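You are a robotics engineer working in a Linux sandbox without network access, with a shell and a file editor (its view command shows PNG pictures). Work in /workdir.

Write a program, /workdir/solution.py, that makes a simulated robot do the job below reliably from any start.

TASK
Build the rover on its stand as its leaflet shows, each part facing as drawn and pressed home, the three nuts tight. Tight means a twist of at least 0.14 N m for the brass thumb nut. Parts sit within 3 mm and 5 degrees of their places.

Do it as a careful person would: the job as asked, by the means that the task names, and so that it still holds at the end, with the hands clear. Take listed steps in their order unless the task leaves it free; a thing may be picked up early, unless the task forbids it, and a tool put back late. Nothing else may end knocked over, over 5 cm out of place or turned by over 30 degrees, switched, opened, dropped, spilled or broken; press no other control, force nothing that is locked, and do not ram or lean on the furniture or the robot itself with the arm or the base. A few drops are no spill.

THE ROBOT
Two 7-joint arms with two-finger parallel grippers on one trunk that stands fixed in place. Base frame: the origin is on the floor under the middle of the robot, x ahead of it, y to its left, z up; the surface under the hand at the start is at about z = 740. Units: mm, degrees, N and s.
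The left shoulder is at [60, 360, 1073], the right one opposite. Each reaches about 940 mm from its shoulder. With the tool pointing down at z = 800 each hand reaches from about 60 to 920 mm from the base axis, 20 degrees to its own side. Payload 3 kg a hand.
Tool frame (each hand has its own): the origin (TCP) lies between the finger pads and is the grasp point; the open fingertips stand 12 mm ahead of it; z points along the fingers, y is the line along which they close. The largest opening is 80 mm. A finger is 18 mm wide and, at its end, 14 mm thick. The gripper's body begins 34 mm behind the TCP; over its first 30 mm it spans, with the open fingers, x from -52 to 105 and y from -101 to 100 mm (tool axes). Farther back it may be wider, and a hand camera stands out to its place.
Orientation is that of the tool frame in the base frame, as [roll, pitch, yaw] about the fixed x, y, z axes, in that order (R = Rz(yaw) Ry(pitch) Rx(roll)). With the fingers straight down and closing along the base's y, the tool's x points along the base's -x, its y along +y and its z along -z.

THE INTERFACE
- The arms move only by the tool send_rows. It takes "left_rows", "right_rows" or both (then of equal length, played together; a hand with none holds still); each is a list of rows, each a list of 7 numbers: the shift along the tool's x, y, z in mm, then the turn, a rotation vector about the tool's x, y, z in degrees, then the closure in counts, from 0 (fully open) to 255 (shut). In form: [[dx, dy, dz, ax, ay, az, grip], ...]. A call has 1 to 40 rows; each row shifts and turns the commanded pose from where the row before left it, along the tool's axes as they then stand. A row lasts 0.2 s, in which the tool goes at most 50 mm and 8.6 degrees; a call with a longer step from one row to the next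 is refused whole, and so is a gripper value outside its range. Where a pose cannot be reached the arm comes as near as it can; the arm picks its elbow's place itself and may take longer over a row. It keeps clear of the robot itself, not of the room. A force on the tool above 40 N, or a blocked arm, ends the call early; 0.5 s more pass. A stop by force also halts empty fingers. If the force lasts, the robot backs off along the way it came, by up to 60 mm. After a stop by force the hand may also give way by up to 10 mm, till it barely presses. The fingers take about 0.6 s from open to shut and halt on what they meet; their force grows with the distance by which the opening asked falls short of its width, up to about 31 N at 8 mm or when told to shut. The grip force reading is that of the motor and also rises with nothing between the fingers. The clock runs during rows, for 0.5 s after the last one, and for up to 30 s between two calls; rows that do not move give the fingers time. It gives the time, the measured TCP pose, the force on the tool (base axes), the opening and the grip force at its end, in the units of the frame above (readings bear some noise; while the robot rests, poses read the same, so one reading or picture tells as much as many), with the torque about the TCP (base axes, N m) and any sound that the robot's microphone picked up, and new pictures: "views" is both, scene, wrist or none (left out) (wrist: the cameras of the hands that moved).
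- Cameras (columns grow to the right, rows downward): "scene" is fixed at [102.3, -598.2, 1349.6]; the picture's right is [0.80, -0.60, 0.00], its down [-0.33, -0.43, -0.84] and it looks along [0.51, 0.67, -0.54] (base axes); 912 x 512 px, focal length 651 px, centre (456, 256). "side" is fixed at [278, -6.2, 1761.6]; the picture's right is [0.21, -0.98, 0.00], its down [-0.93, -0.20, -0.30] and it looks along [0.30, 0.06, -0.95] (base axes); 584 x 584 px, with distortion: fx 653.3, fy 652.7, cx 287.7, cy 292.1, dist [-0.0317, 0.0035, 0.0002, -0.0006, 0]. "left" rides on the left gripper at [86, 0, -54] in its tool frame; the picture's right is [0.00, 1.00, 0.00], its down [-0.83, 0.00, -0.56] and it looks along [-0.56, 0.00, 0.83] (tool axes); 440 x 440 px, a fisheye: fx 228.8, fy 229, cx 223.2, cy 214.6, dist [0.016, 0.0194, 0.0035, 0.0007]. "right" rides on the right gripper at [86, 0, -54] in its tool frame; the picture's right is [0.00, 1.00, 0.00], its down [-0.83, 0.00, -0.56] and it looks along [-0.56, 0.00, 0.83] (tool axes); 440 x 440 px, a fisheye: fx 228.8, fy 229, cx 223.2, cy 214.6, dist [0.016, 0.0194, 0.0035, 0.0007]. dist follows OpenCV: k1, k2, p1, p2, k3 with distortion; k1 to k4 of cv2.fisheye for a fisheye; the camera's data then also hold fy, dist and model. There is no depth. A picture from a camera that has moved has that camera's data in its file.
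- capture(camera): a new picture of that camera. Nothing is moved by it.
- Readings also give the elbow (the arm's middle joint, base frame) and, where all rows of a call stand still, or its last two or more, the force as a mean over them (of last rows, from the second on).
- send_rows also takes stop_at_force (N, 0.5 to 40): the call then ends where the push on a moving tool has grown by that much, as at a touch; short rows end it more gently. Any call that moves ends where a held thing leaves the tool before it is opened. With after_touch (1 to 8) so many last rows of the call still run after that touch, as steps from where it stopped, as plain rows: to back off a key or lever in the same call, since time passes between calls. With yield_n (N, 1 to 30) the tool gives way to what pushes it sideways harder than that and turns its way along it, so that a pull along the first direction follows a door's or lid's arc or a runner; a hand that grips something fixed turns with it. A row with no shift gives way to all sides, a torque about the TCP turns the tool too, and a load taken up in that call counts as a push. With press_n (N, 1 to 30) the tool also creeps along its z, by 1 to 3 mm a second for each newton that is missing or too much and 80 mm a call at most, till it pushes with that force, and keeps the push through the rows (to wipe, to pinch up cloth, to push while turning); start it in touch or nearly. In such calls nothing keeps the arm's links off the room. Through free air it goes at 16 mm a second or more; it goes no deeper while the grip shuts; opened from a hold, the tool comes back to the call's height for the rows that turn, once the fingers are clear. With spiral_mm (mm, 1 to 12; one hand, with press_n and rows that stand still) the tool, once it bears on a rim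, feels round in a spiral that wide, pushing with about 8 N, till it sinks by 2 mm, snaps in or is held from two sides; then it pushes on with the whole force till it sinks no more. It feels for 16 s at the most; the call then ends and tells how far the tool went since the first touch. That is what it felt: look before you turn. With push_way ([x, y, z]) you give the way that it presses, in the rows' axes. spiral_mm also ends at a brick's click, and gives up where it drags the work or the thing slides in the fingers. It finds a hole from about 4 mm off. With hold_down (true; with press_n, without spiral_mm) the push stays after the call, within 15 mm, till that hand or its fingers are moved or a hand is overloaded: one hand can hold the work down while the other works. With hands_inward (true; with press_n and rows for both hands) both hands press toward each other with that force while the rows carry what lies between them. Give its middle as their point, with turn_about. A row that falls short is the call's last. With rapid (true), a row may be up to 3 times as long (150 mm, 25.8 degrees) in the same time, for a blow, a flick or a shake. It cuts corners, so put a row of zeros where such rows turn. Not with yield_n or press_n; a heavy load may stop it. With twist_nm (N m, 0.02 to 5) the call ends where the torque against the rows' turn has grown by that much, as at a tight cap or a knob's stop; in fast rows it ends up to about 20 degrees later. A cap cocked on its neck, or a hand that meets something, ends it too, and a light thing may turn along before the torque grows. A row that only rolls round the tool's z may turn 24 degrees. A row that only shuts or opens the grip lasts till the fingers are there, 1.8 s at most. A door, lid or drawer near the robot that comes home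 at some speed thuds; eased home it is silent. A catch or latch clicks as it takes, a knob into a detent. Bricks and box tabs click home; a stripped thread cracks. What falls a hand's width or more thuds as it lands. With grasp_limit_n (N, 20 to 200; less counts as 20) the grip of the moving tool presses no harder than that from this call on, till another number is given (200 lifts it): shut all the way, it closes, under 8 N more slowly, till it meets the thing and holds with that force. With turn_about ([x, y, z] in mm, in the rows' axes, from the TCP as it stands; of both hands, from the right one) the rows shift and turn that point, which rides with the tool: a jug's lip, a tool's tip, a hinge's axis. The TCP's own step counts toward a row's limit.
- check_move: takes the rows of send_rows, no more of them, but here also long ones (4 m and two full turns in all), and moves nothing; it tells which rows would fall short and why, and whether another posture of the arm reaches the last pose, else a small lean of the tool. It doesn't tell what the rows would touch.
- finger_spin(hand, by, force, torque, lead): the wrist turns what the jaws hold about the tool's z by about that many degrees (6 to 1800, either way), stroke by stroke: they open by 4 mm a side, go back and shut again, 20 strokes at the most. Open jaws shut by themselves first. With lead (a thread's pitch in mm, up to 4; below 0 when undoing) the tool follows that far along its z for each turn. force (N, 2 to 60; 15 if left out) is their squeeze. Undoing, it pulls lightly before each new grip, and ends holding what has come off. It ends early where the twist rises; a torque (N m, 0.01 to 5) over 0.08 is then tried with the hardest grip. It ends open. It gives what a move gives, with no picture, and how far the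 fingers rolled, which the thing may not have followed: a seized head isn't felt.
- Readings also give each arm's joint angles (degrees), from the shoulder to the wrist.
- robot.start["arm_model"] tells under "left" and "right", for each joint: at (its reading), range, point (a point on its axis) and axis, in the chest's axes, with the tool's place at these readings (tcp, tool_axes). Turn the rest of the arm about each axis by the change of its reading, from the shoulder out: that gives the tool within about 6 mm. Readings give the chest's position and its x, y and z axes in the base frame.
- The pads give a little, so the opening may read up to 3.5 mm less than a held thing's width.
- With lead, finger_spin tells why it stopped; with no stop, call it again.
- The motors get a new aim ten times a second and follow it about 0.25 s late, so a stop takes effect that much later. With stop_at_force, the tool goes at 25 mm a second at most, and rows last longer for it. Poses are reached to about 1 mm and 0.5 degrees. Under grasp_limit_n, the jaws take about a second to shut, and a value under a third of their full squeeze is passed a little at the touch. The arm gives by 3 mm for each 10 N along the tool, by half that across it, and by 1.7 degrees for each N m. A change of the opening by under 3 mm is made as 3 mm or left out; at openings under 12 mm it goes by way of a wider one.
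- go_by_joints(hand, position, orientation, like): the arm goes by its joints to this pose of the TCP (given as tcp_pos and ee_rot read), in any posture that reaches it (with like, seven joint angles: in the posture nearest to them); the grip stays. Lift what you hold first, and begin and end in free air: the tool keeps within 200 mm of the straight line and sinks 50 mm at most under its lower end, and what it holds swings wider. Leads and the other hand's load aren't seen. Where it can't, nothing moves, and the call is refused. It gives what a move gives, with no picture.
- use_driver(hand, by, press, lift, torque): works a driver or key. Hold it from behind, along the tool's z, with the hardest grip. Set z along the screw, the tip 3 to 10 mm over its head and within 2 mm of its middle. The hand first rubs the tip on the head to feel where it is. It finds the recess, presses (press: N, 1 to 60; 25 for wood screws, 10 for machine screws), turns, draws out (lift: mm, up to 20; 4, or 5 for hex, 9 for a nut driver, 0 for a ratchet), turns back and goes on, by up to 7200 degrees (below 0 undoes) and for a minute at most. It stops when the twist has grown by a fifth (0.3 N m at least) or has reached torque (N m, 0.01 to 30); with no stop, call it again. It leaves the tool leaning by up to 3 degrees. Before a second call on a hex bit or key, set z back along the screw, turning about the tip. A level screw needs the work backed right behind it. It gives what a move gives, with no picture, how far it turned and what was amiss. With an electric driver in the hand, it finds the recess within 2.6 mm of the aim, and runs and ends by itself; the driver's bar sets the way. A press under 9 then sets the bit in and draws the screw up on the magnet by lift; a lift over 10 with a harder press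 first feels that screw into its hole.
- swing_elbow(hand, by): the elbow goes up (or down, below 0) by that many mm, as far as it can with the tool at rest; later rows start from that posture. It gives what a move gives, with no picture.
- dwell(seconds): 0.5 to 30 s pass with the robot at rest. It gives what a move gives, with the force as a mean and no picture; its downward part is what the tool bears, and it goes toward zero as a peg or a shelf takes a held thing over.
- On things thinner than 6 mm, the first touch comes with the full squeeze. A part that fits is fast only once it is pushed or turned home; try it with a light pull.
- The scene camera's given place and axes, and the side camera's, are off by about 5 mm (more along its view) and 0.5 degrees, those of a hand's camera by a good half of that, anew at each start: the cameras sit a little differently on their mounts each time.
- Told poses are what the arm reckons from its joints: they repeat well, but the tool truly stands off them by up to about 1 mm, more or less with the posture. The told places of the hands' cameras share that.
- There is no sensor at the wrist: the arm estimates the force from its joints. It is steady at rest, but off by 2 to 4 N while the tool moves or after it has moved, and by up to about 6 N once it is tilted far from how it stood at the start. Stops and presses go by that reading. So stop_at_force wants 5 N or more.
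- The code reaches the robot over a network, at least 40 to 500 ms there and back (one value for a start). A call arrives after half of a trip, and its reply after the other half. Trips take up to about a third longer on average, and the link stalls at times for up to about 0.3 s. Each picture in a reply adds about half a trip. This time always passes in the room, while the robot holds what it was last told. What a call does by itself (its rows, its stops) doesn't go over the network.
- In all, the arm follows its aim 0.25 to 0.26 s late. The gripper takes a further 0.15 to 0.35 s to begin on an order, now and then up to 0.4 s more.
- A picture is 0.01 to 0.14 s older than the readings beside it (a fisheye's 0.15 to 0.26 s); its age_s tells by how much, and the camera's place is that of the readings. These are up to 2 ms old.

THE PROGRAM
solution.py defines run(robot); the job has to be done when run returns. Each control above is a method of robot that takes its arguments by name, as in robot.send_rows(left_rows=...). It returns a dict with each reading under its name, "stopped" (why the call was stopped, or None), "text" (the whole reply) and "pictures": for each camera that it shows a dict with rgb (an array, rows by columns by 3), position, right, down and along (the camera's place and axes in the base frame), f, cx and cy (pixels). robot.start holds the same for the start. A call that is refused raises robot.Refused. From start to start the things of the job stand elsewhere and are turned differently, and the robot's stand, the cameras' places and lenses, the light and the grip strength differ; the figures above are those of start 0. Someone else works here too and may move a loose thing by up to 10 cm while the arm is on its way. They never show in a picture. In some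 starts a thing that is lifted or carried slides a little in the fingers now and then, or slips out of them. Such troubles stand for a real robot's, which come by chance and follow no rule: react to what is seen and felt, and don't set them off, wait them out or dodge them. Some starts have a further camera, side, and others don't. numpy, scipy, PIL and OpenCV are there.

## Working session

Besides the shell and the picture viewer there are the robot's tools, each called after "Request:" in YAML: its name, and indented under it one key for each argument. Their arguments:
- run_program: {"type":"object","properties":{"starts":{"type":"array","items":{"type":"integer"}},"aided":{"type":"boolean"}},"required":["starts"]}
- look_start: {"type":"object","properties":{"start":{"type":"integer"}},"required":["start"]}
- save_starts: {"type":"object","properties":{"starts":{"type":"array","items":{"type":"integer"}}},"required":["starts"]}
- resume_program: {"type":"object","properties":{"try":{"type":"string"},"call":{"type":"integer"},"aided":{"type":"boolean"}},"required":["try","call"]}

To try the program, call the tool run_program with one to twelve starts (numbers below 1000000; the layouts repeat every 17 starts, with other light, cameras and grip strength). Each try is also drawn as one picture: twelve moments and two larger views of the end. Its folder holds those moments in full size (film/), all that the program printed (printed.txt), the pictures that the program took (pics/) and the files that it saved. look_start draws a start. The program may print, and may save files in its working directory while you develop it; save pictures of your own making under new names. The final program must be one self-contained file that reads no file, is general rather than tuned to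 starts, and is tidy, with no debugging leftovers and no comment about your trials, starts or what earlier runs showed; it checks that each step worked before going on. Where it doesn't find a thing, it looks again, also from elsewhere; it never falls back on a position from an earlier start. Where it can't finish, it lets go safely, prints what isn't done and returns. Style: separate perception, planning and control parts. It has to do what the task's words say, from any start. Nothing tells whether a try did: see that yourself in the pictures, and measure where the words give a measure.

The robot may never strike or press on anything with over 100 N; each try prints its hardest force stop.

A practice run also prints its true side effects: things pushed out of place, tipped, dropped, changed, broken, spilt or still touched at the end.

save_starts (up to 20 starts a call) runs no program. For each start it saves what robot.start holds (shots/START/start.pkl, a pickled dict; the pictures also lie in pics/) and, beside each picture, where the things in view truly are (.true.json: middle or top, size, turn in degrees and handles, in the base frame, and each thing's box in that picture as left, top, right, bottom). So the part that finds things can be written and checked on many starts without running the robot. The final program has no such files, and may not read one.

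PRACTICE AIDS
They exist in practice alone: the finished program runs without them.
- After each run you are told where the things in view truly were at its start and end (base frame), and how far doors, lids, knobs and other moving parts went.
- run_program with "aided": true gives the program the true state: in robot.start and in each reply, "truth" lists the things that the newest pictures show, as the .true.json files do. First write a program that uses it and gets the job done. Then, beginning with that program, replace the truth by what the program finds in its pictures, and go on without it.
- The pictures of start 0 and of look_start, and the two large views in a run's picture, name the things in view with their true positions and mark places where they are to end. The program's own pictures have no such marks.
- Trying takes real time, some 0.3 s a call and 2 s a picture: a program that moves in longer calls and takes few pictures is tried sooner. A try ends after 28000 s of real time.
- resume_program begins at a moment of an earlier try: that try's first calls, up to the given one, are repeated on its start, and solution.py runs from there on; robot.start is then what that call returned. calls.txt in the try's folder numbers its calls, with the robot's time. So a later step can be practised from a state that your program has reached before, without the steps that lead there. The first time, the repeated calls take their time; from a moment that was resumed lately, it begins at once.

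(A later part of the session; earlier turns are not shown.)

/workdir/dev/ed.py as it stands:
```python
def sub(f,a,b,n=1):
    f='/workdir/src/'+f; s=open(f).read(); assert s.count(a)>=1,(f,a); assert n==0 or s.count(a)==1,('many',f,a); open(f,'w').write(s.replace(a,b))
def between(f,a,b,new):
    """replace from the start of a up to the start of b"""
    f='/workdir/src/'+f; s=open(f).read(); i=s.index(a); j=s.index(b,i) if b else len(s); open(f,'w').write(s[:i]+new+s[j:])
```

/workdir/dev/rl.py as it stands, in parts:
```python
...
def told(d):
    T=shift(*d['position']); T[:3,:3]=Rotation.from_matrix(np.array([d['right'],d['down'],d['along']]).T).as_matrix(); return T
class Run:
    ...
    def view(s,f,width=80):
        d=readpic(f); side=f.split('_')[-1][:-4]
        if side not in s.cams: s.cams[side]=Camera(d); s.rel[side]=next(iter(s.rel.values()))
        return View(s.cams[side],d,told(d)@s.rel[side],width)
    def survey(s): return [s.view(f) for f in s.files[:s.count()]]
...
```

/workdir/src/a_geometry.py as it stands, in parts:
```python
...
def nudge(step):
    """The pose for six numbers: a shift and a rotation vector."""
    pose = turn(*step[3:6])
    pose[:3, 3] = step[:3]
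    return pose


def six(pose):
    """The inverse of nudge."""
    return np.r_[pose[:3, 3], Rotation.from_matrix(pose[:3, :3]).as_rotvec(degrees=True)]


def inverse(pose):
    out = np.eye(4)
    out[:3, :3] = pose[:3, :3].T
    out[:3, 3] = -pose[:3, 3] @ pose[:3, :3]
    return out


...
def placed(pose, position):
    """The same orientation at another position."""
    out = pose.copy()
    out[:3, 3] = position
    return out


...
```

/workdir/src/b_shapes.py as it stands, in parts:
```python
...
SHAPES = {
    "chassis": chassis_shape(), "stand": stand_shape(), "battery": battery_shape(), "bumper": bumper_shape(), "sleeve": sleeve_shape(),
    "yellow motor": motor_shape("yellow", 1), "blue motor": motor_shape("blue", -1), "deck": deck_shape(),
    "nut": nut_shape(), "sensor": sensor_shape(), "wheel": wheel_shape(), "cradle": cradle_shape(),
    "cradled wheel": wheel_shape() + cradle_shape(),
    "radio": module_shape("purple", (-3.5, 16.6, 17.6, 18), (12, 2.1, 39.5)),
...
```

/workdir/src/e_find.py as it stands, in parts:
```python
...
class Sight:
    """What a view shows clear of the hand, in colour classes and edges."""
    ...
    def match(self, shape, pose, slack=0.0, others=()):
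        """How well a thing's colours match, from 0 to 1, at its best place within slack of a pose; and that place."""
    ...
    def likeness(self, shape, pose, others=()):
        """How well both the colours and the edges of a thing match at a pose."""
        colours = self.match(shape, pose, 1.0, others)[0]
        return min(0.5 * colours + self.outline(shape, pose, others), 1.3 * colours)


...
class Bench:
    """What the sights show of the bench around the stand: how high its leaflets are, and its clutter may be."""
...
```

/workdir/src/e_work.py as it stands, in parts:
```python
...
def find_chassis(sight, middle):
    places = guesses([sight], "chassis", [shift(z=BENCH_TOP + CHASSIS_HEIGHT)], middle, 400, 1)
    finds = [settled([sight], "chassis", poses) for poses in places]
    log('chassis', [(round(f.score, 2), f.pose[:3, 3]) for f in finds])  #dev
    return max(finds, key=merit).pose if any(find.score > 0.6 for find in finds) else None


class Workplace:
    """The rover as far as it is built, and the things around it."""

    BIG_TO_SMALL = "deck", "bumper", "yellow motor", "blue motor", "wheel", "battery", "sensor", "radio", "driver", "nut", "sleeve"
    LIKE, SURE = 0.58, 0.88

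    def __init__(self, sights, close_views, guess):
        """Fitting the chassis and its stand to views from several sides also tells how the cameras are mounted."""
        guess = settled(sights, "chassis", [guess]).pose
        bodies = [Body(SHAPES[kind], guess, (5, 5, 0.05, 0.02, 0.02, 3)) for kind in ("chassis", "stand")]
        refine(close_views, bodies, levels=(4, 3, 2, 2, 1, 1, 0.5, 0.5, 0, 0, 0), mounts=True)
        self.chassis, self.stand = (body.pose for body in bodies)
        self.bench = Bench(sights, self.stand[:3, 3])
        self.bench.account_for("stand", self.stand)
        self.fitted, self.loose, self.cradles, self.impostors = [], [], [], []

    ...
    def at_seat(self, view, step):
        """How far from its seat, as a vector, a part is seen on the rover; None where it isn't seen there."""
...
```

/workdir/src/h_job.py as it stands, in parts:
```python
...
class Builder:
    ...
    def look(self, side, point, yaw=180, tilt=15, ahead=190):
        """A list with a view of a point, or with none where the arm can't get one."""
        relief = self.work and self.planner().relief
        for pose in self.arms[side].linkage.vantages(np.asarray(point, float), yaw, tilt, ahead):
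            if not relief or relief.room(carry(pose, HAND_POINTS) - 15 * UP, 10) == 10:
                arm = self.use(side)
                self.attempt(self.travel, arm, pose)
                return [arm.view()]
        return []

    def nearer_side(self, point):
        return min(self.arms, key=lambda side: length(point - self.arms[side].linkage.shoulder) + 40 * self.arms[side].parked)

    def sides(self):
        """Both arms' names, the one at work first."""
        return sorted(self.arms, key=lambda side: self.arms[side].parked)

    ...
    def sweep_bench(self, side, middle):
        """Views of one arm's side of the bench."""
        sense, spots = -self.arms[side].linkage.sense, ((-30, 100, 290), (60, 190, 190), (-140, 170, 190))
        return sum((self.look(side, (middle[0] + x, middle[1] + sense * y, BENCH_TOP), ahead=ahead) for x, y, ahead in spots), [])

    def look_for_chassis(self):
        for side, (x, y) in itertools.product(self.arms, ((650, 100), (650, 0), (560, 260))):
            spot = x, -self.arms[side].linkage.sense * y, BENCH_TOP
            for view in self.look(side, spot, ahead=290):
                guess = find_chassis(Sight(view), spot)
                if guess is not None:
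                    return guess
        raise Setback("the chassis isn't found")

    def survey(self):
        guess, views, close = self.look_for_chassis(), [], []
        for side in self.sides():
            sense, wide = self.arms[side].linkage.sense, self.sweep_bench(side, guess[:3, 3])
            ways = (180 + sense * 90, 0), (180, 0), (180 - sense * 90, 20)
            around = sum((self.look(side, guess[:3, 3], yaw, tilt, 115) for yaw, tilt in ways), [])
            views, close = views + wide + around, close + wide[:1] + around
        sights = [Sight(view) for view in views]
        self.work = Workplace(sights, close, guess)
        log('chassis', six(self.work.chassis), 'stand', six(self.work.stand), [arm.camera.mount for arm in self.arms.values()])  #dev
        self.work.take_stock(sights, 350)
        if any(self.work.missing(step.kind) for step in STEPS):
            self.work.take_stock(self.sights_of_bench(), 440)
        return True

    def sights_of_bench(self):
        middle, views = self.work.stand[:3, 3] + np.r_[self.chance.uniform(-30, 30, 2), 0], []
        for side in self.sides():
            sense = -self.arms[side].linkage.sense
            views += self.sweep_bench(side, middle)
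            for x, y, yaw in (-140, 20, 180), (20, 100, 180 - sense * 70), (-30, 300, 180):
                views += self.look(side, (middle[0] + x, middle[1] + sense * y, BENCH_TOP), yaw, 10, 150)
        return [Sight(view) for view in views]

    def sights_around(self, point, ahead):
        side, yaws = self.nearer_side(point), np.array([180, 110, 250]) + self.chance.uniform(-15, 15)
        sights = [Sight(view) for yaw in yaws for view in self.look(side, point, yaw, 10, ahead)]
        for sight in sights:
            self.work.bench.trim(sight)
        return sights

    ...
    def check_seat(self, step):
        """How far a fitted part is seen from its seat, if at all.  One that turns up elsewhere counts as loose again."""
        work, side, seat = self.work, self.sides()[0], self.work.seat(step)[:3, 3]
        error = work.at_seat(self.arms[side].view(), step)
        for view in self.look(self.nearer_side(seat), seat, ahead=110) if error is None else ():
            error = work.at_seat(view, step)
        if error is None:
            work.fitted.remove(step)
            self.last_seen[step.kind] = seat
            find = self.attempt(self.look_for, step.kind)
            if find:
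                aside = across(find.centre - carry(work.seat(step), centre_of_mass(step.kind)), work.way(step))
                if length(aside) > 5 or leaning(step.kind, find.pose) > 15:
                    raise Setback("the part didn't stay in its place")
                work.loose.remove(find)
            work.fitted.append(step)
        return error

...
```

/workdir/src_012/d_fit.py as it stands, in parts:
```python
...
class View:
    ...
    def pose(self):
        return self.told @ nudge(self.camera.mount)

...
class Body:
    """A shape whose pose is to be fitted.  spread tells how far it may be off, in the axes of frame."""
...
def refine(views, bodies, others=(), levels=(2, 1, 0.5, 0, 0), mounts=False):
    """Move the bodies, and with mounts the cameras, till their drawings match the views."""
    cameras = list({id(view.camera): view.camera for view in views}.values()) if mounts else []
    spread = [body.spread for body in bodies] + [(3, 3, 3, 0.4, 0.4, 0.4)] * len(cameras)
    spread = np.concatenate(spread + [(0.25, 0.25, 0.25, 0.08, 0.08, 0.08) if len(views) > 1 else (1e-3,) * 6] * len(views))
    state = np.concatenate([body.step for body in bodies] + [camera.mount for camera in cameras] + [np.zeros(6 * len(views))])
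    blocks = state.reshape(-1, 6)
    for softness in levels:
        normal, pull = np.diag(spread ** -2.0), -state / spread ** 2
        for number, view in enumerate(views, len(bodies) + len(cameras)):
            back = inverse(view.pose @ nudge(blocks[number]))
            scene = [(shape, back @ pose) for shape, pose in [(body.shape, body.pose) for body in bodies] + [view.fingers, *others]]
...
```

View /workdir/pics/m.png

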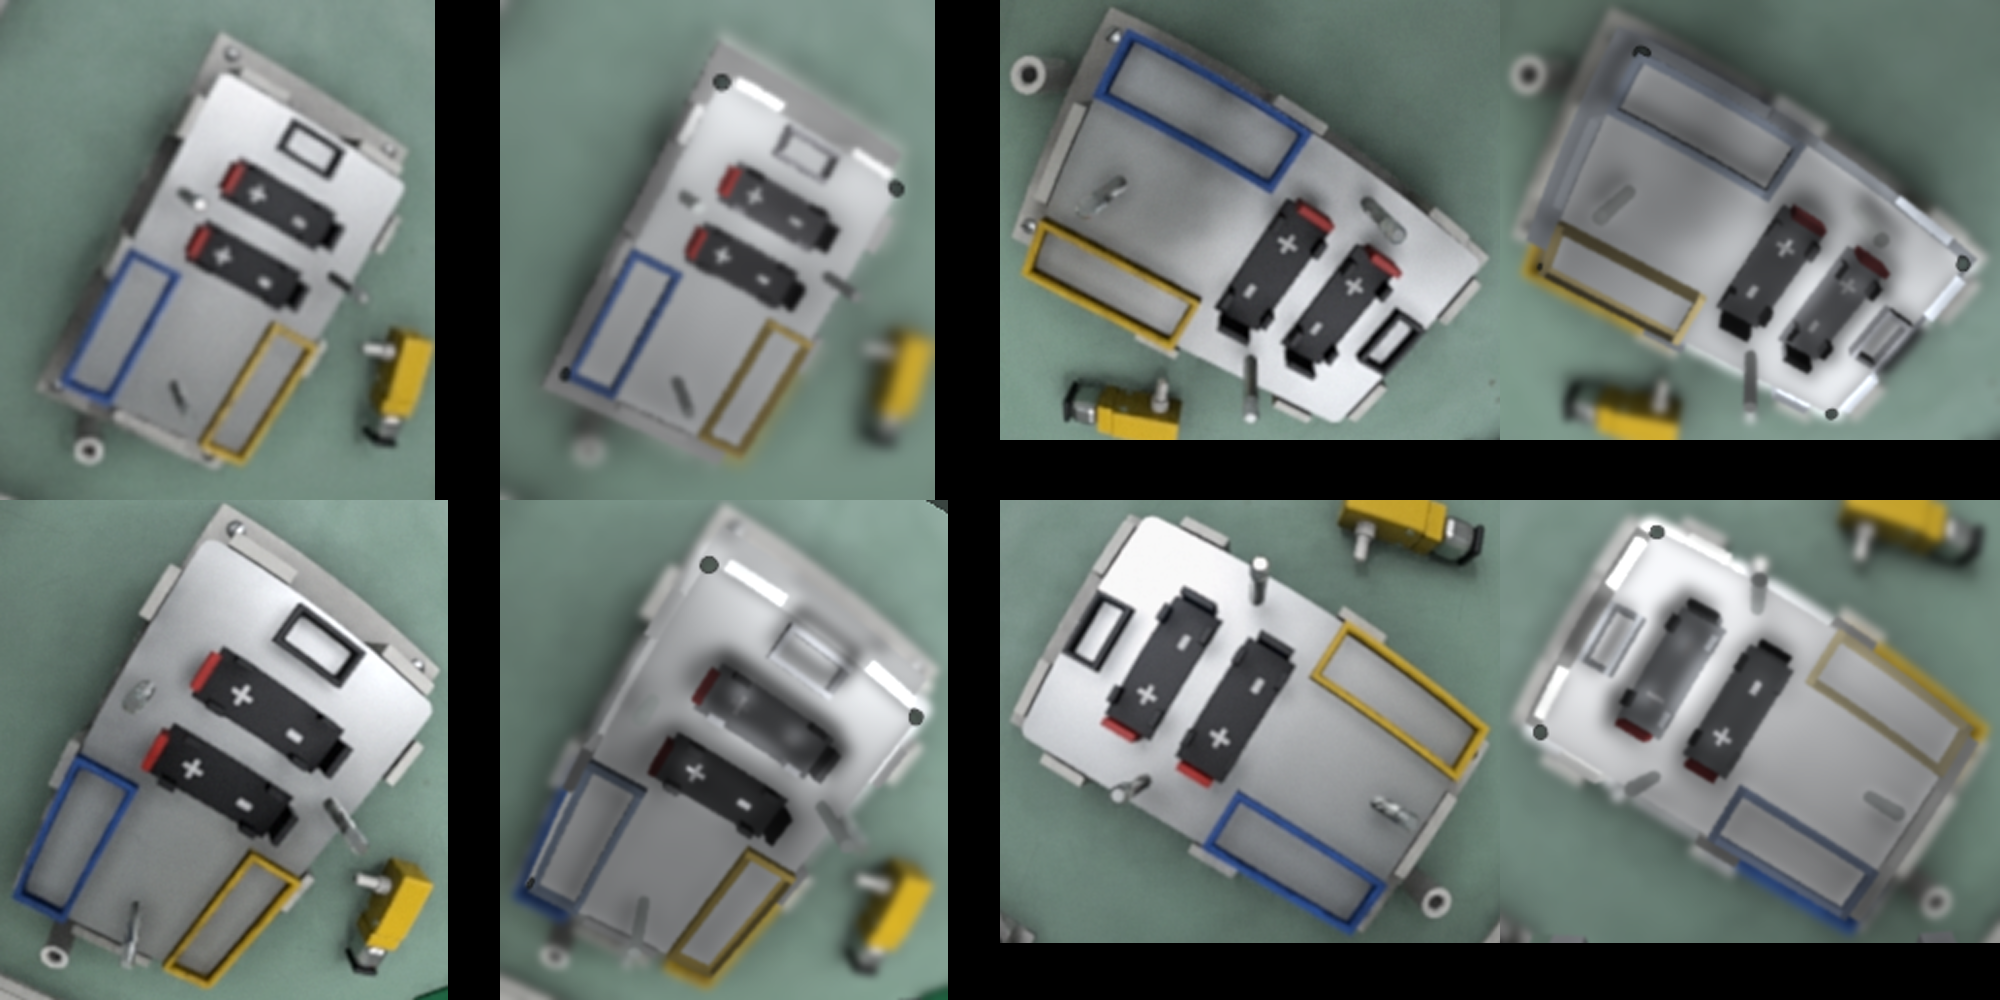

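```bash
cd /workdir; cat > dev/t_cal4.py <<'E'
exec(open('/workdir/dev/rl.py').read())
for name in sys.argv[1:]:
    R=Run(name); V=R.survey()
    close=[V[i] for i in (7,10,11,12)]; cam=R.cams['right']
    for z in (-16,-8,8,16):
        cam.mount=np.array([0,0,z,0,0,0.])
        l0=[round(Sight(v).likeness(SHAPES['chassis'],R.chassis,[(SHAPES['stand'],R.stand)]),2) for v in close]
        bodies=[Body(SHAPES[k],p,(.05,.05,.05,.02,.02,.05)) for k,p in(('chassis',R.chassis),('stand',R.stand))]
        refine(close,bodies,levels=(4,3,2,2,1,1,.5,.5,0,0,0),mounts=True)
        print(z,l0,cam.mount,[round(Sight(v).likeness(SHAPES['chassis'],bodies[0].pose,[(SHAPES['stand'],bodies[1].pose)]),2) for v in close])
E
python3 dev/t_cal4.py 013_start132 013_start135; for s in 013_start132 013_start135 013_start133 012_start120; do cat runs/$s/pics/000_right.json | tr -d '\n '; echo; done
```

```text
-16 [0.45, 0.4, 0.41, 0.44] [  5.46   0.72 -11.24  -0.58  -1.86  -0.18] [0.64, 0.45, 0.47, 0.49]
-8 [0.49, 0.42, 0.47, 0.48] [ 2.78  2.32 -9.49 -0.46 -1.44  0.07] [0.72, 0.5, 0.49, 0.51]
8 [0.72, 0.61, 0.66, 0.69] [-0.73  5.65  0.22  0.31 -0.62  0.33] [0.88, 0.63, 0.62, 0.6]
16 [0.93, 0.63, 0.8, 0.68] [-2.08  2.29 11.68  0.19 -0.09  0.39] [0.95, 0.93, 0.97, 0.94]
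-16 [0.49, 0.47, 0.46, 0.42] [  7.57   2.84 -15.83  -0.24  -2.11   0.01] [0.67, 0.48, 0.47, 0.47]
-8 [0.56, 0.56, 0.51, 0.48] [ 3.05  3.89 -6.1   0.15 -0.95  0.22] [0.77, 0.58, 0.58, 0.56]
8 [0.85, 0.88, 0.87, 0.8] [ 1.03  0.73  7.16 -0.09 -0.31  0.51] [0.99, 0.93, 0.96, 0.94]
16 [0.78, 0.66, 0.64, 0.67] [ 1.03  0.74  7.16 -0.09 -0.31  0.51] [0.99, 0.93, 0.96, 0.94]
{"position":[515.0,-164.4,1119.2],"right":[0.0008,1.0,-0.0011],"down":[0.8258,-0.0001,0.564],"along":[0.564,-0.0014,-0.8258],"f":228.8,"cx":223.2,"cy":214.6,"fy":229.0,"dist":[0.016,0.0194,0.0035,0.0007],"model":"fisheye","age_s":0.181}
{"position":[517.1,-236.7,1157.2],"right":[-0.0019,1.0,-0.0005],"down":[0.8275,0.0018,0.5615],"along":[0.5615,0.0007,-0.8275],"f":228.8,"cx":223.2,"cy":214.6,"fy":229.0,"dist":[0.016,0.0194,0.0035,0.0007],"model":"fisheye","age_s":0.23}
{"position":[425.5,-274.1,1122.4],"right":[-0.0007,1.0,-0.0007],"down":[0.828,0.001,0.5608],"along":[0.5608,-0.0002,-0.828],"f":228.8,"cx":223.2,"cy":214.6,"fy":229.0,"dist":[0.016,0.0194,0.0035,0.0007],"model":"fisheye","age_s":0.184}
{"position":[464.1,-258.8,1093.5],"right":[-0.0035,1.0,-0.0012],"down":[0.8297,0.0035,0.5581],"along":[0.5581,0.001,-0.8297],"f":228.8,"cx":223.2,"cy":214.6,"fy":229.0,"dist":[0.016,0.0194,0.0035,0.0007],"model":"fisheye","age_s":0.23}
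```

```bash
cd /workdir; python3 - <<'E'
exec(open('/workdir/dev/ed.py').read())
sub('d_fit.py','[(3, 3, 3, 0.4, 0.4, 0.4)] * len(cameras)','[(3, 3, 6, 0.4, 0.4, 0.4)] * len(cameras)')
between('e_work.py','''class Workplace:''','''class Workplace:''','''def calibrate(sights, chassis, stand):
    """Fitting the chassis and its stand to sights from several sides also tells how the cameras are mounted.

    Gives both poses, and how well the poorest sight then matches."""
    bodies = [Body(SHAPES[kind], pose, (5, 5, 0.05, 0.02, 0.02, 3)) for kind, pose in (("chassis", chassis), ("stand", stand))]
    refine([sight.view for sight in sights], bodies, levels=(4, 3, 2, 2, 1, 1, 0.5, 0.5, 0, 0, 0), mounts=True)
    chassis, stand = (body.pose for body in bodies)
    return chassis, stand, min(sight.likeness(SHAPES["chassis"], chassis, [(SHAPES["stand"], stand)]) for sight in sights)


def find_mount(camera, sights, guess):
    """Calibrate one camera, which may sit far off along its view.  Gives the chassis's pose as that camera sees it."""
    trials = []
    for offset in 0, 7, -7, 14, -14, 21, -21:
        camera.mount = np.array([0, 0, offset, 0, 0, 0], float)
        guess = placed(guess, np.mean([sight.match(SHAPES["chassis"], guess, 16)[1][:3, 3] for sight in sights], 0))
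        chassis, _, score = calibrate(sights, guess, guess)
        log('mount', offset, camera.mount, score, six(chassis))  #dev
        trials.append((score, chassis, camera.mount))
        if score > 0.85:
            break
    _, chassis, camera.mount = max(trials, key=first)
    return chassis


''')
between('e_work.py','''    def __init__(self, sights, close_views, guess):''','''        self.bench = Bench(''','''    def __init__(self, sights, close, guess):
        for camera in dict.fromkeys(sight.view.camera for sight in close):
            guess = find_mount(camera, [sight for sight in close if sight.view.camera is camera], guess)
        self.chassis, self.stand, self.score = calibrate(close, guess, guess)
''')
between('h_job.py','''        guess, views, close = self.look_for_chassis(), [], []''','''        log('chassis', six''','''        guess, sights, close = self.look_for_chassis(), [], []
        for side in self.sides():
            sense, wide = self.arms[side].linkage.sense, self.sweep_bench(side, guess[:3, 3])
            ways = (180 + sense * 90, 0), (180, 0), (180 - sense * 90, 20)
            around = sum((self.look(side, guess[:3, 3], yaw, tilt, 115) for yaw, tilt in ways), [])
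            sights, close = sights + wide + around, close + wide[:1] + around
        self.work = Workplace(sights, close, guess)
''')
# look() gives sights
sub('h_job.py','''"""A list with a view of a point, or with none''','''"""A list with a sight of a point, or with none''')
sub('h_job.py','return [arm.view()]','return [Sight(arm.view())]')
sub('h_job.py','"""Views of one arm\'s side','"""Sights of one arm\'s side')
sub('h_job.py','''            for view in self.look(side, spot, ahead=290):
                guess = find_chassis(Sight(view), spot)''','''            for sight in self.look(side, spot, ahead=290):
                guess = find_chassis(sight, spot)''')
sub('h_job.py','middle, views = self.work.stand','middle, sights = self.work.stand')
sub('h_job.py','views += self.sweep_bench','sights += self.sweep_bench')
sub('h_job.py','views += self.look(side, (middle','sights += self.look(side, (middle')
sub('h_job.py','return [Sight(view) for view in views]','return sights')
sub('h_job.py','sights = [Sight(view) for yaw in yaws for view in self.look(side, point, yaw, 10, ahead)]','sights = sum((self.look(side, point, yaw, 10, ahead) for yaw in yaws), [])')
sub('h_job.py','''        for view in self.look(self.nearer_side(seat), seat, ahead=110) if error is None else ():
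            error = work.at_seat(view, step)''','''        for sight in self.look(self.nearer_side(seat), seat, ahead=110) if error is None else ():
            error = work.at_seat(sight.view, step)''')
sub('h_job.py',"[arm.camera.mount for arm in self.arms.values()])","[arm.camera.mount for arm in self.arms.values()], self.work.score)")
E
cat > dev/t_cal5.py <<'E'
exec(open('/workdir/dev/rl.py').read())
rng=np.random.default_rng(1); amp=float(sys.argv[1]); n=[0]
def log(*a):
    if a[0]=='mount': print('     ',a[1],a[2],round(a[3],2))
for name in sys.argv[2:]:
    R=Run(name); V=R.survey(); V=V[-12:]
    old={s:c.mount.copy() for s,c in R.cams.items()}
    for s,c in R.cams.items():
        err=amp*rng.normal(0,1,6)*(2.5,2.5,6,.35,.35,.35)
        for v in V:
            if v.camera is c and amp: v.told=v.told@nudge(old[s])@inverse(nudge(err))
        if amp: old[s]=err
        c.mount=np.zeros(6)
    S=[Sight(v) for v in V]; t=time.time()
    guess=find_chassis(S[0],R.chassis[:3,3])
    if guess is None: print(name,'NO CHASSIS'); continue
    W=Workplace(S,[S[i] for i in(0,3,4,5,6,9,10,11)],guess)
    print(name,round(W.score,2),six(inverse(R.chassis)@W.chassis)[[0,1,5]],*[f'{s} {old[s]} d {c.mount-old[s]}' for s,c in R.cams.items()],f'{time.time()-t:.0f}s',flush=True)
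E
(python3 dev/t_cal5.py 0 013_start132 013_start135 013_start133 013_start134 013_start136 013_start142 012_start120 012_start121 012_start128 > /tmp/a.txt 2>&1 & python3 dev/t_cal5.py 1.5 012_start122 012_start123 012_start124 012_start125 012_start126 012_start127 012_start129 012_start130 012_start131 > /tmp/b.txt 2>&1; wait); cat /tmp/a.txt /tmp/b.txt
```

```text
      0 [ 0.82 -0.1  -1.56  0.13  0.25 -0.2 ] 0.97
      0 [-0.49  4.09 -1.43 -0.12 -0.49 -0.55] 0.58
      7 [-2.18  2.5  10.49  0.25 -0.17  0.5 ] 0.93
013_start132 0.88 [-0.41 -0.53  0.34] left [ 1.41 -0.94  0.28  0.01 -0.01  0.12] d [-0.28  1.81 -3.74  0.26  0.11 -0.25] right [-0.99  4.67 -2.2   0.12 -0.63  0.5 ] d [-1.41 -1.81 11.85  0.13  0.64 -0.31] 26s
      0 [ 0.33 -0.08 -2.55  0.06 -0.07  0.44] 0.93
      0 [ 1.04  0.69  7.32 -0.07 -0.24  0.35] 0.95
013_start135 0.89 [-0.25 -0.09  0.3 ] left [ 0.76 -0.34 -2.5   0.02 -0.25  0.74] d [-0.32  0.67 -1.9   0.09  0.14 -0.26] right [ 2.03  5.27 -4.98  0.4  -0.74  0.48] d [-1.26 -4.16 11.11 -0.44  0.55 -0.19] 22s
      0 [-1.52  2.66 -0.68 -0.16 -0.14 -0.03] 0.94
      0 [ 2.44  0.13 -0.42 -0.05 -0.04 -0.28] 0.93
013_start133 0.93 [-0.08 -0.05 -0.05] left [-1.85  2.7  -1.14 -0.14 -0.02 -0.24] d [-0.03  0.05 -0.15  0.01 -0.    0.02] right [ 2.7   0.28 -0.37 -0.03 -0.2   0.04] d [ 0.03  0.09 -0.21  0.02 -0.02  0.02] 22s
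      0 [-0.55 -1.21  3.94 -0.05 -0.12 -0.27] 1.01
      0 [ 2.62 -0.11  2.02 -0.11  0.03 -0.28] 0.94
013_start134 0.86 [ 0.05 -0.04  0.01] left [-0.6  -1.18  3.85 -0.05  0.06 -0.53] d [-0.03 -0.04  0.18 -0.    0.01 -0.01] right [ 2.65 -0.28  1.54 -0.09 -0.03 -0.26] d [-0.02 -0.05  0.18 -0.01  0.01 -0.01] 26s
      0 [-0.65 -2.47  5.52  0.43 -0.04 -0.16] 0.98
      0 [ 1.57  1.58 -0.89 -0.24 -0.06 -0.02] 0.97
013_start136 0.91 [-0.   -0.05  0.01] left [-0.46 -2.36  5.1   0.43 -0.27  0.17] d [-0.   -0.03  0.14 -0.   -0.    0.01] right [ 1.44  1.78 -0.9  -0.26  0.07 -0.18] d [ 0.   -0.02 -0.   -0.01 -0.    0.  ] 21s
      0 [ 1.34  0.35 -0.87 -0.07 -0.03  0.21] 0.97
      0 [ 0.52 -2.89 -0.28  0.15  0.07 -0.25] 0.94
013_start142 0.9 [-0.03 -0.02 -0.05] right [ 0.53 -3.04 -0.25  0.15  0.02 -0.2 ] d [ 0.01  0.04 -0.09  0.01 -0.    0.01] left [ 1.18  0.37 -1.05 -0.06  0.13 -0.04] d [ 0.01  0.06 -0.12  0.01 -0.01  0.  ] 21s
      0 [ 2.07 -0.12  2.41 -0.15 -0.22  0.2 ] 0.96
      0 [ 3.33  0.15 -6.92 -0.01  0.11 -0.17] 0.96
012_start120 0.85 [-0.14 -0.02  0.04] left [ 1.56  0.38  1.31 -0.08 -0.1  -0.15] d [-0.06  0.23 -0.51  0.04  0.01  0.01] right [ 3.63  0.38 -7.02  0.    0.04  0.18] d [-0.14  0.11 -0.55  0.01  0.03  0.03] 22s
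      0 [-0.35 -1.46 -7.14  0.07  0.18  0.03] 0.96
      0 [0.27 0.75 2.47 0.13 0.15 0.22] 0.96
012_start121 0.94 [ 0.    0.06 -0.02] right [0.22 0.68 2.99 0.12 0.2  0.14] d [-0.02 -0.01  0.08  0.    0.01 -0.01] left [-0.38 -1.3  -7.91  0.07  0.18  0.01] d [ 0.03  0.05 -0.21  0.   -0.   -0.02] 21s
      0 [ 0.92  1.3  -5.86  0.31 -0.06  0.26] 0.96
      0 [ 0.63  2.17  0.84 -0.35 -0.29  0.07] 0.95
012_start128 0.91 [-0.01  0.11 -0.15] left [ 0.74  1.56 -6.35  0.32  0.02  0.02] d [ 0.28 -0.07 -0.   -0.03 -0.09  0.13] right [ 0.45  2.39 -0.15 -0.35 -0.12 -0.31] d [ 0.09 -0.35  1.07 -0.02 -0.03  0.14] 21s
      0 [ 1.05  2.88  4.55 -0.64  0.62  0.07] 0.99
      0 [-1.84  2.28  2.7   0.22 -0.15  0.65] 0.93
012_start122 0.94 [ 0.01 -0.02 -0.05] left [ 1.3   3.08  2.97 -0.68  0.48  0.23] d [-0.03  0.01  0.22  0.02  0.    0.01] right [-2.01  2.18  3.28  0.15  0.01  0.29] d [-0.   -0.06 -0.04 -0.02  0.   -0.  ] 20s
      0 [-3.04 -0.88 -0.39 -0.13  0.71  0.34] 0.98
      0 [-2.51 -0.52 -3.81  0.31 -0.08 -0.  ] 0.97
012_start123 0.94 [ 0.02 -0.   -0.05] right [-2.76 -0.61 -4.34  0.31  0.02 -0.15] d [ 0.    0.01 -0.06 -0.01 -0.01  0.01] left [-2.93 -0.96  0.07 -0.14  0.68  0.53] d [ 0.08  0.03 -0.09 -0.   -0.03 -0.  ] 21s
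      0 [-0.17  3.04 -1.    1.26  0.93  0.46] 0.28
      7 [1.2  2.9  4.04 1.17 0.66 0.12] 0.28
      -7 [ 0.13 -0.87 -0.01  1.19  0.63  0.01] 0.27
      14 [0.69 4.25 4.81 1.22 0.58 0.24] 0.25
      -14 [-1.32 -0.72 -8.24  1.13  1.12  0.66] 0.39
      21 [-3.72  2.27  8.41  0.62  0.96  2.94] 0.24
      -21 [-0.76 -0.23 -9.48  1.49  0.93 -0.15] 0.32
      0 [-2.57 -2.11 -0.04  0.24 -0.38  0.91] 0.42
      7 [-2.76 -0.35  3.86  0.21 -0.21  0.69] 0.28
      -7 [-2.54 -3.04 -3.37  0.37 -0.72  0.2 ] 0.48
      14 [-3.18  0.7   5.58  0.02  0.14  0.21] 0.25
      -14 [  1.36  -1.87 -13.73  -0.11  -1.47  -0.38] 0.44
      21 [-2.78  3.21  4.7   0.02  0.41 -0.21] 0.22
      -21 [  3.74  -4.41 -16.09  -0.72  -1.7   -1.08] 0.39
012_start124 0.94 [ 0.14  0.18 -0.11] right [-10.17  -7.08  -1.57  -0.22   0.11   0.11] d [ 0.22 -0.11  0.94  0.02 -0.05  0.07] left [ 7.94 -4.17 -3.4   1.07  0.34  0.35] d [-0.12 -0.1   1.28  0.04  0.02  0.05] 76s
      0 [-0.02 -3.5  -0.03  0.07 -0.07 -0.21] 0.96
      0 [-1.88 -6.31  2.05  0.04 -0.6  -0.45] 0.96
012_start125 0.95 [-0.02  0.   -0.04] right [-1.93 -6.18  1.51  0.06 -0.64 -0.36] d [ 0.07  0.05 -0.08  0.01 -0.02  0.08] left [-0.27 -3.54 -0.88  0.05  0.02 -0.27] d [ 0.04  0.19 -0.49  0.01 -0.02  0.08] 22s
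      0 [ 3.21 -4.11  8.17 -0.01 -0.65 -0.15] 0.97
      0 [ 2.57  3.77  2.11 -0.35  0.12  0.25] 0.98
012_start126 0.97 [-0.03 -0.04 -0.03] right [ 2.23  3.34  2.89 -0.43  0.38 -0.26] d [-0.07  0.03 -0.23  0.    0.01  0.02] left [ 3.3  -4.02  8.23 -0.01 -0.66 -0.16] d [-0.06  0.06 -0.45 -0.01  0.02  0.02] 20s
      0 [ 0.18  0.65 -6.99 -0.56  0.17 -0.28] 0.98
      0 [ -2.66   0.12 -12.48  -0.85   2.27  -0.42] 0.51
      7 [-3.35 -1.75 -2.64 -1.12  2.42 -0.41] 0.43
      -7 [  0.5    4.31 -16.43   0.24   1.33   0.04] 0.57
      14 [-3.76 -0.48 -2.94 -1.19  2.19 -0.79] 0.33
      -14 [  3.5    3.91 -17.16   0.4    0.78   0.23] 0.68
      21 [-1.78  2.15 10.58  0.12  0.89 -0.48] 0.22
      -21 [  6.19   4.35 -23.21   0.2    0.2   -0.89] 0.56
012_start127 0.93 [ 0.08 -0.04 -0.07] left [ 0.2   1.02 -8.84 -0.58  0.1  -0.25] d [ 0.07 -0.08  0.41 -0.   -0.04  0.09] right [  0.88   2.85 -14.84   0.13   0.64  -0.16] d [ 3.74  1.59 -3.16  0.3   0.57  0.19] 49s
      0 [-2.96  2.5   2.74  0.47 -0.29 -0.51] 0.96
      0 [-0.09 -1.38  6.95  0.12 -1.05 -0.3 ] 0.94
012_start129 0.84 [-0.07  0.01 -0.15] left [-3.04  2.82  2.28  0.47 -0.18 -0.78] d [ 0.13 -0.06 -0.26 -0.04 -0.06  0.14] right [-0.41 -1.67  6.98  0.1  -0.86 -0.63] d [-0.04  0.1  -0.34  0.02 -0.01  0.15] 12s
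      0 [ 3.42  0.56  0.35 -0.14  0.44 -0.81] 0.97
      0 [ 3.64  2.91 -6.33  0.09 -0.06  0.81] 0.92
012_start130 0.93 [ 0.09  0.04 -0.15] right [ 3.31  2.55 -5.76 -0.    0.23  0.25] d [ 0.07 -0.12  0.19 -0.02 -0.05  0.1 ] left [ 3.29  0.96 -0.85 -0.14  0.55 -1.18] d [ 0.03 -0.07  0.24 -0.01 -0.03  0.13] 12s
      0 [-0.52  2.49 11.07  0.19 -0.53 -0.67] 0.94
      0 [ -0.71   0.24 -12.26   0.18  -0.16   0.14] 0.97
012_start131 0.93 [0.02 0.08 0.1 ] right [ -0.52   0.12 -12.83   0.17  -0.34   0.45] d [-0.08  0.07 -0.03  0.01  0.04 -0.04] left [-0.47  2.51 10.97  0.2  -0.46 -0.8 ] d [-0.04  0.01 -0.21 -0.    0.03 -0.03] 12s
```

```bash
cd /workdir; python3 - <<'E'
exec(open('/workdir/dev/ed.py').read())
between('e_work.py','''def calibrate(''','''class Workplace:''','''def find_mount(camera, sights, guess):
    """Set roughly how far a camera is off its told place, from the chassis's size and place in sights from several sides.

    Gives the chassis's pose as that camera then sees it."""
    trials, shape = [], SHAPES["chassis"]
    for offset in range(-21, 22, 3):
        camera.mount = np.array([0, 0, offset, 0, 0, 0], float)
        matches = [sight.match(shape, sight.match(shape, guess, 30)[1], 4) for sight in sights]
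        trials.append((sum(score for score, _ in matches), camera.mount, [pose[:3, 3] for _, pose in matches]))
    _, camera.mount, places = max(trials, key=first)
    slopes = []
    for sight, place in zip(sights, places):
        axes, ray = sight.view.pose[:3, :2], place - sight.view.pose[:3, 3]
        slopes.append(np.c_[np.eye(2), np.outer(ray[:2], axes[2]) / ray[2] - axes[:2]])
    x, y, *camera.mount[:2] = np.linalg.lstsq(np.vstack(slopes + [np.eye(4)[2:] / 4]), np.r_[np.ravel(places, "C").reshape(-1, 3)[:, :2].ravel(), 0, 0])[0]
    log('mount', camera.mount, [round(trial[0] / len(sights), 2) for trial in trials], x, y)  #dev
    return placed(guess, (x, y, guess[2, 3]))


''')
sub('e_work.py','''    x, y, *camera.mount[:2] = np.linalg.lstsq(np.vstack(slopes + [np.eye(4)[2:] / 4]), np.r_[np.ravel(places, "C").reshape(-1, 3)[:, :2].ravel(), 0, 0])[0]
''','''    wanted = np.concatenate([place[:2] for place in places] + [(0, 0)])
    x, y, *camera.mount[:2] = np.linalg.lstsq(np.vstack(slopes + [np.eye(4)[2:] / 4]), wanted, rcond=None)[0]
''')
between('e_work.py','''    def __init__(self, sights, close, guess):''','''        self.bench = Bench(''','''    def __init__(self, sights, close, guess):
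        """Fitting the chassis and its stand to close sights from several sides also tells how the cameras are mounted."""
        for camera in dict.fromkeys(sight.view.camera for sight in close):
            guess = find_mount(camera, [sight for sight in close if sight.view.camera is camera], guess)
        bodies = [Body(SHAPES[kind], guess, (5, 5, 0.05, 0.02, 0.02, 3)) for kind in ("chassis", "stand")]
        refine([sight.view for sight in close], bodies, levels=(3, 2, 2, 1, 1, 1, 1, 0.5, 0.5, 0.5, 0, 0, 0), mounts=True)
        self.chassis, self.stand = (body.pose for body in bodies)
        self.score = min(sight.likeness(SHAPES["chassis"], self.chassis, [(SHAPES["stand"], self.stand)]) for sight in close)
''')
E
sed -i "s/if a\[0\]=='mount': print('     ',a\[1\],a\[2\],round(a\[3\],2))/if a[0]=='mount': print('     ',a[1],np.array(a[2]))/" dev/t_cal5.py
(python3 dev/t_cal5.py 0 013_start132 013_start135 013_start133 013_start134 013_start136 013_start142 012_start120 012_start121 012_start128 > /tmp/a.txt 2>&1 & python3 dev/t_cal5.py 1.5 012_start122 012_start123 012_start124 012_start125 012_start126 012_start127 012_start129 012_start130 012_start131 > /tmp/b.txt 2>&1; wait); cat /tmp/a.txt /tmp/b.txt
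```

```text
      [ 1.56 -0.96  0.    0.    0.    0.  ] [0.73 0.74 0.76 0.79 0.82 0.85 0.87 0.87 0.85 0.82 0.78 0.75 0.73 0.7  0.69]
      [-2.06  1.5  12.    0.    0.    0.  ] [0.65 0.66 0.67 0.68 0.7  0.72 0.73 0.76 0.78 0.81 0.83 0.84 0.83 0.8  0.76]
013_start132 0.88 [-0.46 -0.53  0.37] left [ 1.41 -0.94  0.28  0.01 -0.01  0.12] d [-0.15  2.08 -3.85  0.33  0.08 -0.29] right [-0.99  4.67 -2.2   0.12 -0.63  0.5 ] d [-1.49 -1.59 11.8   0.19  0.67 -0.33] 20s
      [ 0.38 -0.4  -3.    0.    0.    0.  ] [0.73 0.74 0.76 0.8  0.82 0.85 0.86 0.86 0.83 0.79 0.76 0.73 0.71 0.69 0.66]
      [0.89 0.44 9.   0.   0.   0.  ] [0.66 0.68 0.69 0.7  0.72 0.74 0.77 0.79 0.82 0.85 0.85 0.83 0.8  0.76 0.72]
013_start135 0.89 [-0.31 -0.1   0.3 ] left [ 0.76 -0.34 -2.5   0.02 -0.25  0.74] d [-0.3   0.75 -2.12  0.1   0.14 -0.27] right [ 2.03  5.27 -4.98  0.4  -0.74  0.48] d [-1.28 -4.02 10.95 -0.4   0.56 -0.2 ] 21s
      [-2.13  3.59 -3.    0.    0.    0.  ] [0.75 0.77 0.79 0.82 0.85 0.87 0.88 0.87 0.84 0.8  0.77 0.74 0.72 0.7  0.68]
      [ 1.93 -0.03  0.    0.    0.    0.  ] [0.74 0.76 0.78 0.8  0.83 0.86 0.88 0.89 0.87 0.84 0.8  0.76 0.73 0.71 0.69]
013_start133 0.93 [-0.13 -0.06 -0.09] left [-1.85  2.7  -1.14 -0.14 -0.02 -0.24] d [-0.04  0.11 -0.45  0.   -0.01  0.06] right [ 2.7   0.28 -0.37 -0.03 -0.2   0.04] d [ 0.09  0.16 -0.6   0.02 -0.04  0.06] 19s
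      [-1.4  -1.56  6.    0.    0.    0.  ] [0.7  0.72 0.73 0.75 0.77 0.8  0.83 0.85 0.87 0.87 0.85 0.82 0.78 0.75 0.73]
      [ 2.44 -0.47  3.    0.    0.    0.  ] [0.72 0.74 0.75 0.77 0.8  0.83 0.86 0.87 0.88 0.86 0.82 0.78 0.75 0.72 0.7 ]
013_start134 0.87 [ 0.02 -0.03 -0.02] left [-0.6  -1.18  3.85 -0.05  0.06 -0.53] d [ 0.   -0.01  0.08  0.   -0.    0.01] right [ 2.65 -0.28  1.54 -0.09 -0.03 -0.26] d [ 0.01 -0.01  0.04 -0.   -0.    0.01] 19s
      [-0.96 -3.98  6.    0.    0.    0.  ] [0.66 0.67 0.68 0.69 0.71 0.72 0.75 0.77 0.8  0.82 0.82 0.8  0.77 0.73 0.7 ]
      [1.4 2.1 0.  0.  0.  0. ] [0.73 0.74 0.76 0.79 0.82 0.84 0.86 0.87 0.85 0.82 0.78 0.75 0.72 0.69 0.67]
013_start136 0.9 [-0.07 -0.05 -0.02] left [-0.46 -2.36  5.1   0.43 -0.27  0.17] d [ 0.03  0.02 -0.05  0.   -0.02  0.04] right [ 1.44  1.78 -0.9  -0.26  0.07 -0.18] d [-0.04  0.08 -0.18  0.02 -0.    0.05] 19s
      [ 1.22  1.11 -3.    0.    0.    0.  ] [0.73 0.75 0.77 0.8  0.83 0.85 0.86 0.86 0.83 0.8  0.76 0.74 0.72 0.69 0.67]
      [ 0.81 -3.81  0.    0.    0.    0.  ] [0.69 0.7  0.72 0.75 0.77 0.8  0.83 0.84 0.83 0.81 0.78 0.73 0.71 0.68 0.66]
013_start142 0.9 [-0.01 -0.01 -0.05] right [ 0.53 -3.04 -0.25  0.15  0.02 -0.2 ] d [ 0.01  0.01 -0.06 -0.   -0.   -0.  ] left [ 1.18  0.37 -1.05 -0.06  0.13 -0.04] d [-0.01  0.03 -0.05  0.01  0.    0.  ] 20s
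      [1.56 0.59 0.   0.   0.   0.  ] [0.72 0.74 0.75 0.78 0.8  0.84 0.87 0.89 0.89 0.86 0.83 0.79 0.76 0.74 0.72]
      [ 3.53 -0.24 -6.    0.    0.    0.  ] [0.75 0.77 0.8  0.82 0.85 0.85 0.84 0.81 0.78 0.74 0.71 0.69 0.67 0.65 0.63]
012_start120 0.85 [-0.18 -0.02  0.1 ] left [ 1.56  0.38  1.31 -0.08 -0.1  -0.15] d [-0.09  0.37 -0.79  0.07  0.03 -0.04] right [ 3.63  0.38 -7.02  0.    0.04  0.18] d [-0.23  0.09 -0.69 -0.    0.07 -0.02] 18s
      [ 0.13 -1.6  -6.    0.    0.    0.  ] [0.77 0.8  0.83 0.85 0.87 0.87 0.86 0.83 0.8  0.77 0.74 0.72 0.7  0.68 0.66]
      [ 1.4  -0.14  3.    0.    0.    0.  ] [0.71 0.73 0.75 0.75 0.78 0.81 0.84 0.85 0.86 0.85 0.82 0.79 0.76 0.72 0.71]
012_start121 0.94 [ 0.02  0.07 -0.01] right [0.22 0.68 2.99 0.12 0.2  0.14] d [-0.04 -0.03  0.16 -0.    0.02 -0.02] left [-0.38 -1.3  -7.91  0.07  0.18  0.01] d [ 0.01  0.04 -0.19  0.    0.01 -0.02] 17s
      [ 0.83  0.2  -6.    0.    0.    0.  ] [0.75 0.77 0.8  0.83 0.85 0.86 0.86 0.84 0.81 0.78 0.75 0.72 0.7  0.69 0.67]
      [-0.2   3.66  0.    0.    0.    0.  ] [0.74 0.75 0.77 0.78 0.81 0.83 0.85 0.86 0.85 0.83 0.8  0.77 0.74 0.72 0.7 ]
012_start128 0.91 [-0.02  0.13 -0.16] left [ 0.74  1.56 -6.35  0.32  0.02  0.02] d [ 0.31 -0.03 -0.02 -0.02 -0.1   0.13] right [ 0.45  2.39 -0.15 -0.35 -0.12 -0.31] d [ 0.09 -0.35  1.04 -0.03 -0.03  0.16] 18s
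      [3.53 6.19 0.   0.   0.   0.  ] [0.73 0.75 0.76 0.78 0.81 0.84 0.86 0.88 0.88 0.86 0.83 0.79 0.77 0.74 0.72]
      [-1.41  1.32  3.    0.    0.    0.  ] [0.72 0.73 0.75 0.77 0.79 0.81 0.84 0.86 0.88 0.88 0.85 0.81 0.78 0.75 0.72]
012_start122 0.94 [-0.   -0.03 -0.05] left [ 1.3   3.08  2.97 -0.68  0.48  0.23] d [-0.02  0.01  0.19  0.02 -0.    0.  ] right [-2.01  2.18  3.28  0.15  0.01  0.29] d [-0.   -0.04 -0.06 -0.01 -0.   -0.  ] 18s
      [-0.11 -0.63  0.    0.    0.    0.  ] [0.73 0.75 0.76 0.79 0.81 0.84 0.87 0.88 0.87 0.85 0.81 0.78 0.76 0.73 0.71]
      [-2.62 -2.17 -3.    0.    0.    0.  ] [0.71 0.73 0.75 0.79 0.82 0.84 0.85 0.84 0.81 0.78 0.75 0.71 0.69 0.66 0.65]
012_start123 0.95 [ 0.03 -0.01 -0.04] right [-2.76 -0.61 -4.34  0.31  0.02 -0.15] d [ 0.01 -0.    0.04 -0.   -0.01  0.  ] left [-2.93 -0.96  0.07 -0.14  0.68  0.53] d [ 0.05 -0.01  0.1   0.   -0.02 -0.01] 18s
      [ 9.47 -9.07  0.    0.    0.    0.  ] [0.71 0.73 0.74 0.76 0.79 0.82 0.85 0.87 0.87 0.85 0.83 0.8  0.78 0.75 0.73]
      [-9.52 -6.91  3.    0.    0.    0.  ] [0.69 0.7  0.72 0.74 0.76 0.79 0.82 0.84 0.85 0.84 0.81 0.78 0.75 0.71 0.69]
012_start124 0.95 [ 0.06  0.06 -0.04] right [-10.17  -7.08  -1.57  -0.22   0.11   0.11] d [ 0.12 -0.07  0.54  0.01 -0.03  0.01] left [ 7.94 -4.17 -3.4   1.07  0.34  0.35] d [ 0.07 -0.29  0.86 -0.03 -0.03  0.02] 18s
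      [-0.42 -3.95  0.    0.    0.    0.  ] [0.73 0.75 0.77 0.79 0.82 0.85 0.87 0.88 0.87 0.85 0.81 0.78 0.75 0.73 0.71]
      [-4.41 -7.15  6.    0.    0.    0.  ] [0.69 0.7  0.72 0.73 0.75 0.78 0.81 0.84 0.86 0.87 0.86 0.84 0.8  0.76 0.73]
012_start125 0.95 [-0.03  0.01 -0.05] right [-1.93 -6.18  1.51  0.06 -0.64 -0.36] d [ 0.06  0.04 -0.14  0.   -0.02  0.09] left [-0.27 -3.54 -0.88  0.05  0.02 -0.27] d [ 0.05  0.21 -0.53  0.01 -0.03  0.09] 19s
      [ 0.77 -3.85  9.    0.    0.    0.  ] [0.69 0.7  0.71 0.73 0.74 0.76 0.78 0.81 0.84 0.87 0.88 0.88 0.86 0.83 0.79]
      [2.74 5.49 0.   0.   0.   0.  ] [0.71 0.73 0.75 0.76 0.78 0.81 0.83 0.84 0.84 0.82 0.79 0.75 0.72 0.7  0.68]
012_start126 0.97 [-0.03 -0.03 -0.04] right [ 2.23  3.34  2.89 -0.43  0.38 -0.26] d [-0.07  0.03 -0.18  0.01  0.01  0.03] left [ 3.3  -4.02  8.23 -0.01 -0.66 -0.16] d [-0.05  0.06 -0.37 -0.    0.01  0.01] 19s
      [ 0.71  3.18 -9.    0.    0.    0.  ] [0.78 0.81 0.84 0.87 0.88 0.88 0.85 0.82 0.78 0.75 0.73 0.71 0.69 0.66 0.64]
      [  8.9    2.53 -18.     0.     0.     0.  ] [0.84 0.85 0.83 0.81 0.77 0.74 0.7  0.68 0.66 0.64 0.62 0.6  0.59 0.58 0.56]
012_start127 0.93 [ 0.05 -0.03 -0.09] left [ 0.2   1.02 -8.84 -0.58  0.1  -0.25] d [ 0.07 -0.06  0.39  0.   -0.04  0.11] right [  0.88   2.85 -14.84   0.13   0.64  -0.16] d [ 3.74  1.59 -3.3   0.29  0.57  0.21] 21s
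      [-4.35  1.52  0.    0.    0.    0.  ] [0.73 0.74 0.76 0.78 0.8  0.82 0.85 0.86 0.85 0.83 0.8  0.77 0.74 0.72 0.7 ]
      [-4.   -2.52  9.    0.    0.    0.  ] [0.67 0.68 0.69 0.71 0.72 0.74 0.76 0.79 0.81 0.84 0.85 0.84 0.82 0.78 0.75]
012_start129 0.84 [-0.08  0.01 -0.15] left [-3.04  2.82  2.28  0.47 -0.18 -0.78] d [ 0.15 -0.05 -0.26 -0.04 -0.07  0.14] right [-0.41 -1.67  6.98  0.1  -0.86 -0.63] d [-0.04  0.12 -0.33  0.03 -0.01  0.15] 20s
      [4.35 0.95 0.   0.   0.   0.  ] [0.72 0.74 0.75 0.77 0.8  0.83 0.85 0.86 0.85 0.82 0.79 0.75 0.73 0.71 0.69]
      [ 4.3   2.42 -6.    0.    0.    0.  ] [0.74 0.76 0.78 0.8  0.82 0.84 0.83 0.81 0.78 0.75 0.72 0.69 0.67 0.65 0.63]
012_start130 0.93 [ 0.04  0.02 -0.18] right [ 3.31  2.55 -5.76 -0.    0.23  0.25] d [ 0.09 -0.07  0.13 -0.   -0.06  0.12] left [ 3.29  0.96 -0.85 -0.14  0.55 -1.18] d [ 0.1  -0.05  0.14 -0.01 -0.06  0.14] 18s
      [-2.97  2.46  9.    0.    0.    0.  ] [0.67 0.68 0.69 0.7  0.72 0.74 0.76 0.78 0.8  0.82 0.83 0.82 0.8  0.77 0.73]
      [ -1.12  -0.47 -12.     0.     0.     0.  ] [0.82 0.85 0.86 0.87 0.86 0.84 0.81 0.77 0.75 0.73 0.7  0.68 0.66 0.63 0.62]
012_start131 0.93 [0.03 0.08 0.08] right [ -0.52   0.12 -12.83   0.17  -0.34   0.45] d [-0.05  0.04 -0.05  0.    0.03 -0.03] left [-0.47  2.51 10.97  0.2  -0.46 -0.8 ] d [-0.03  0.02 -0.24 -0.01  0.02 -0.01] 15s
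```

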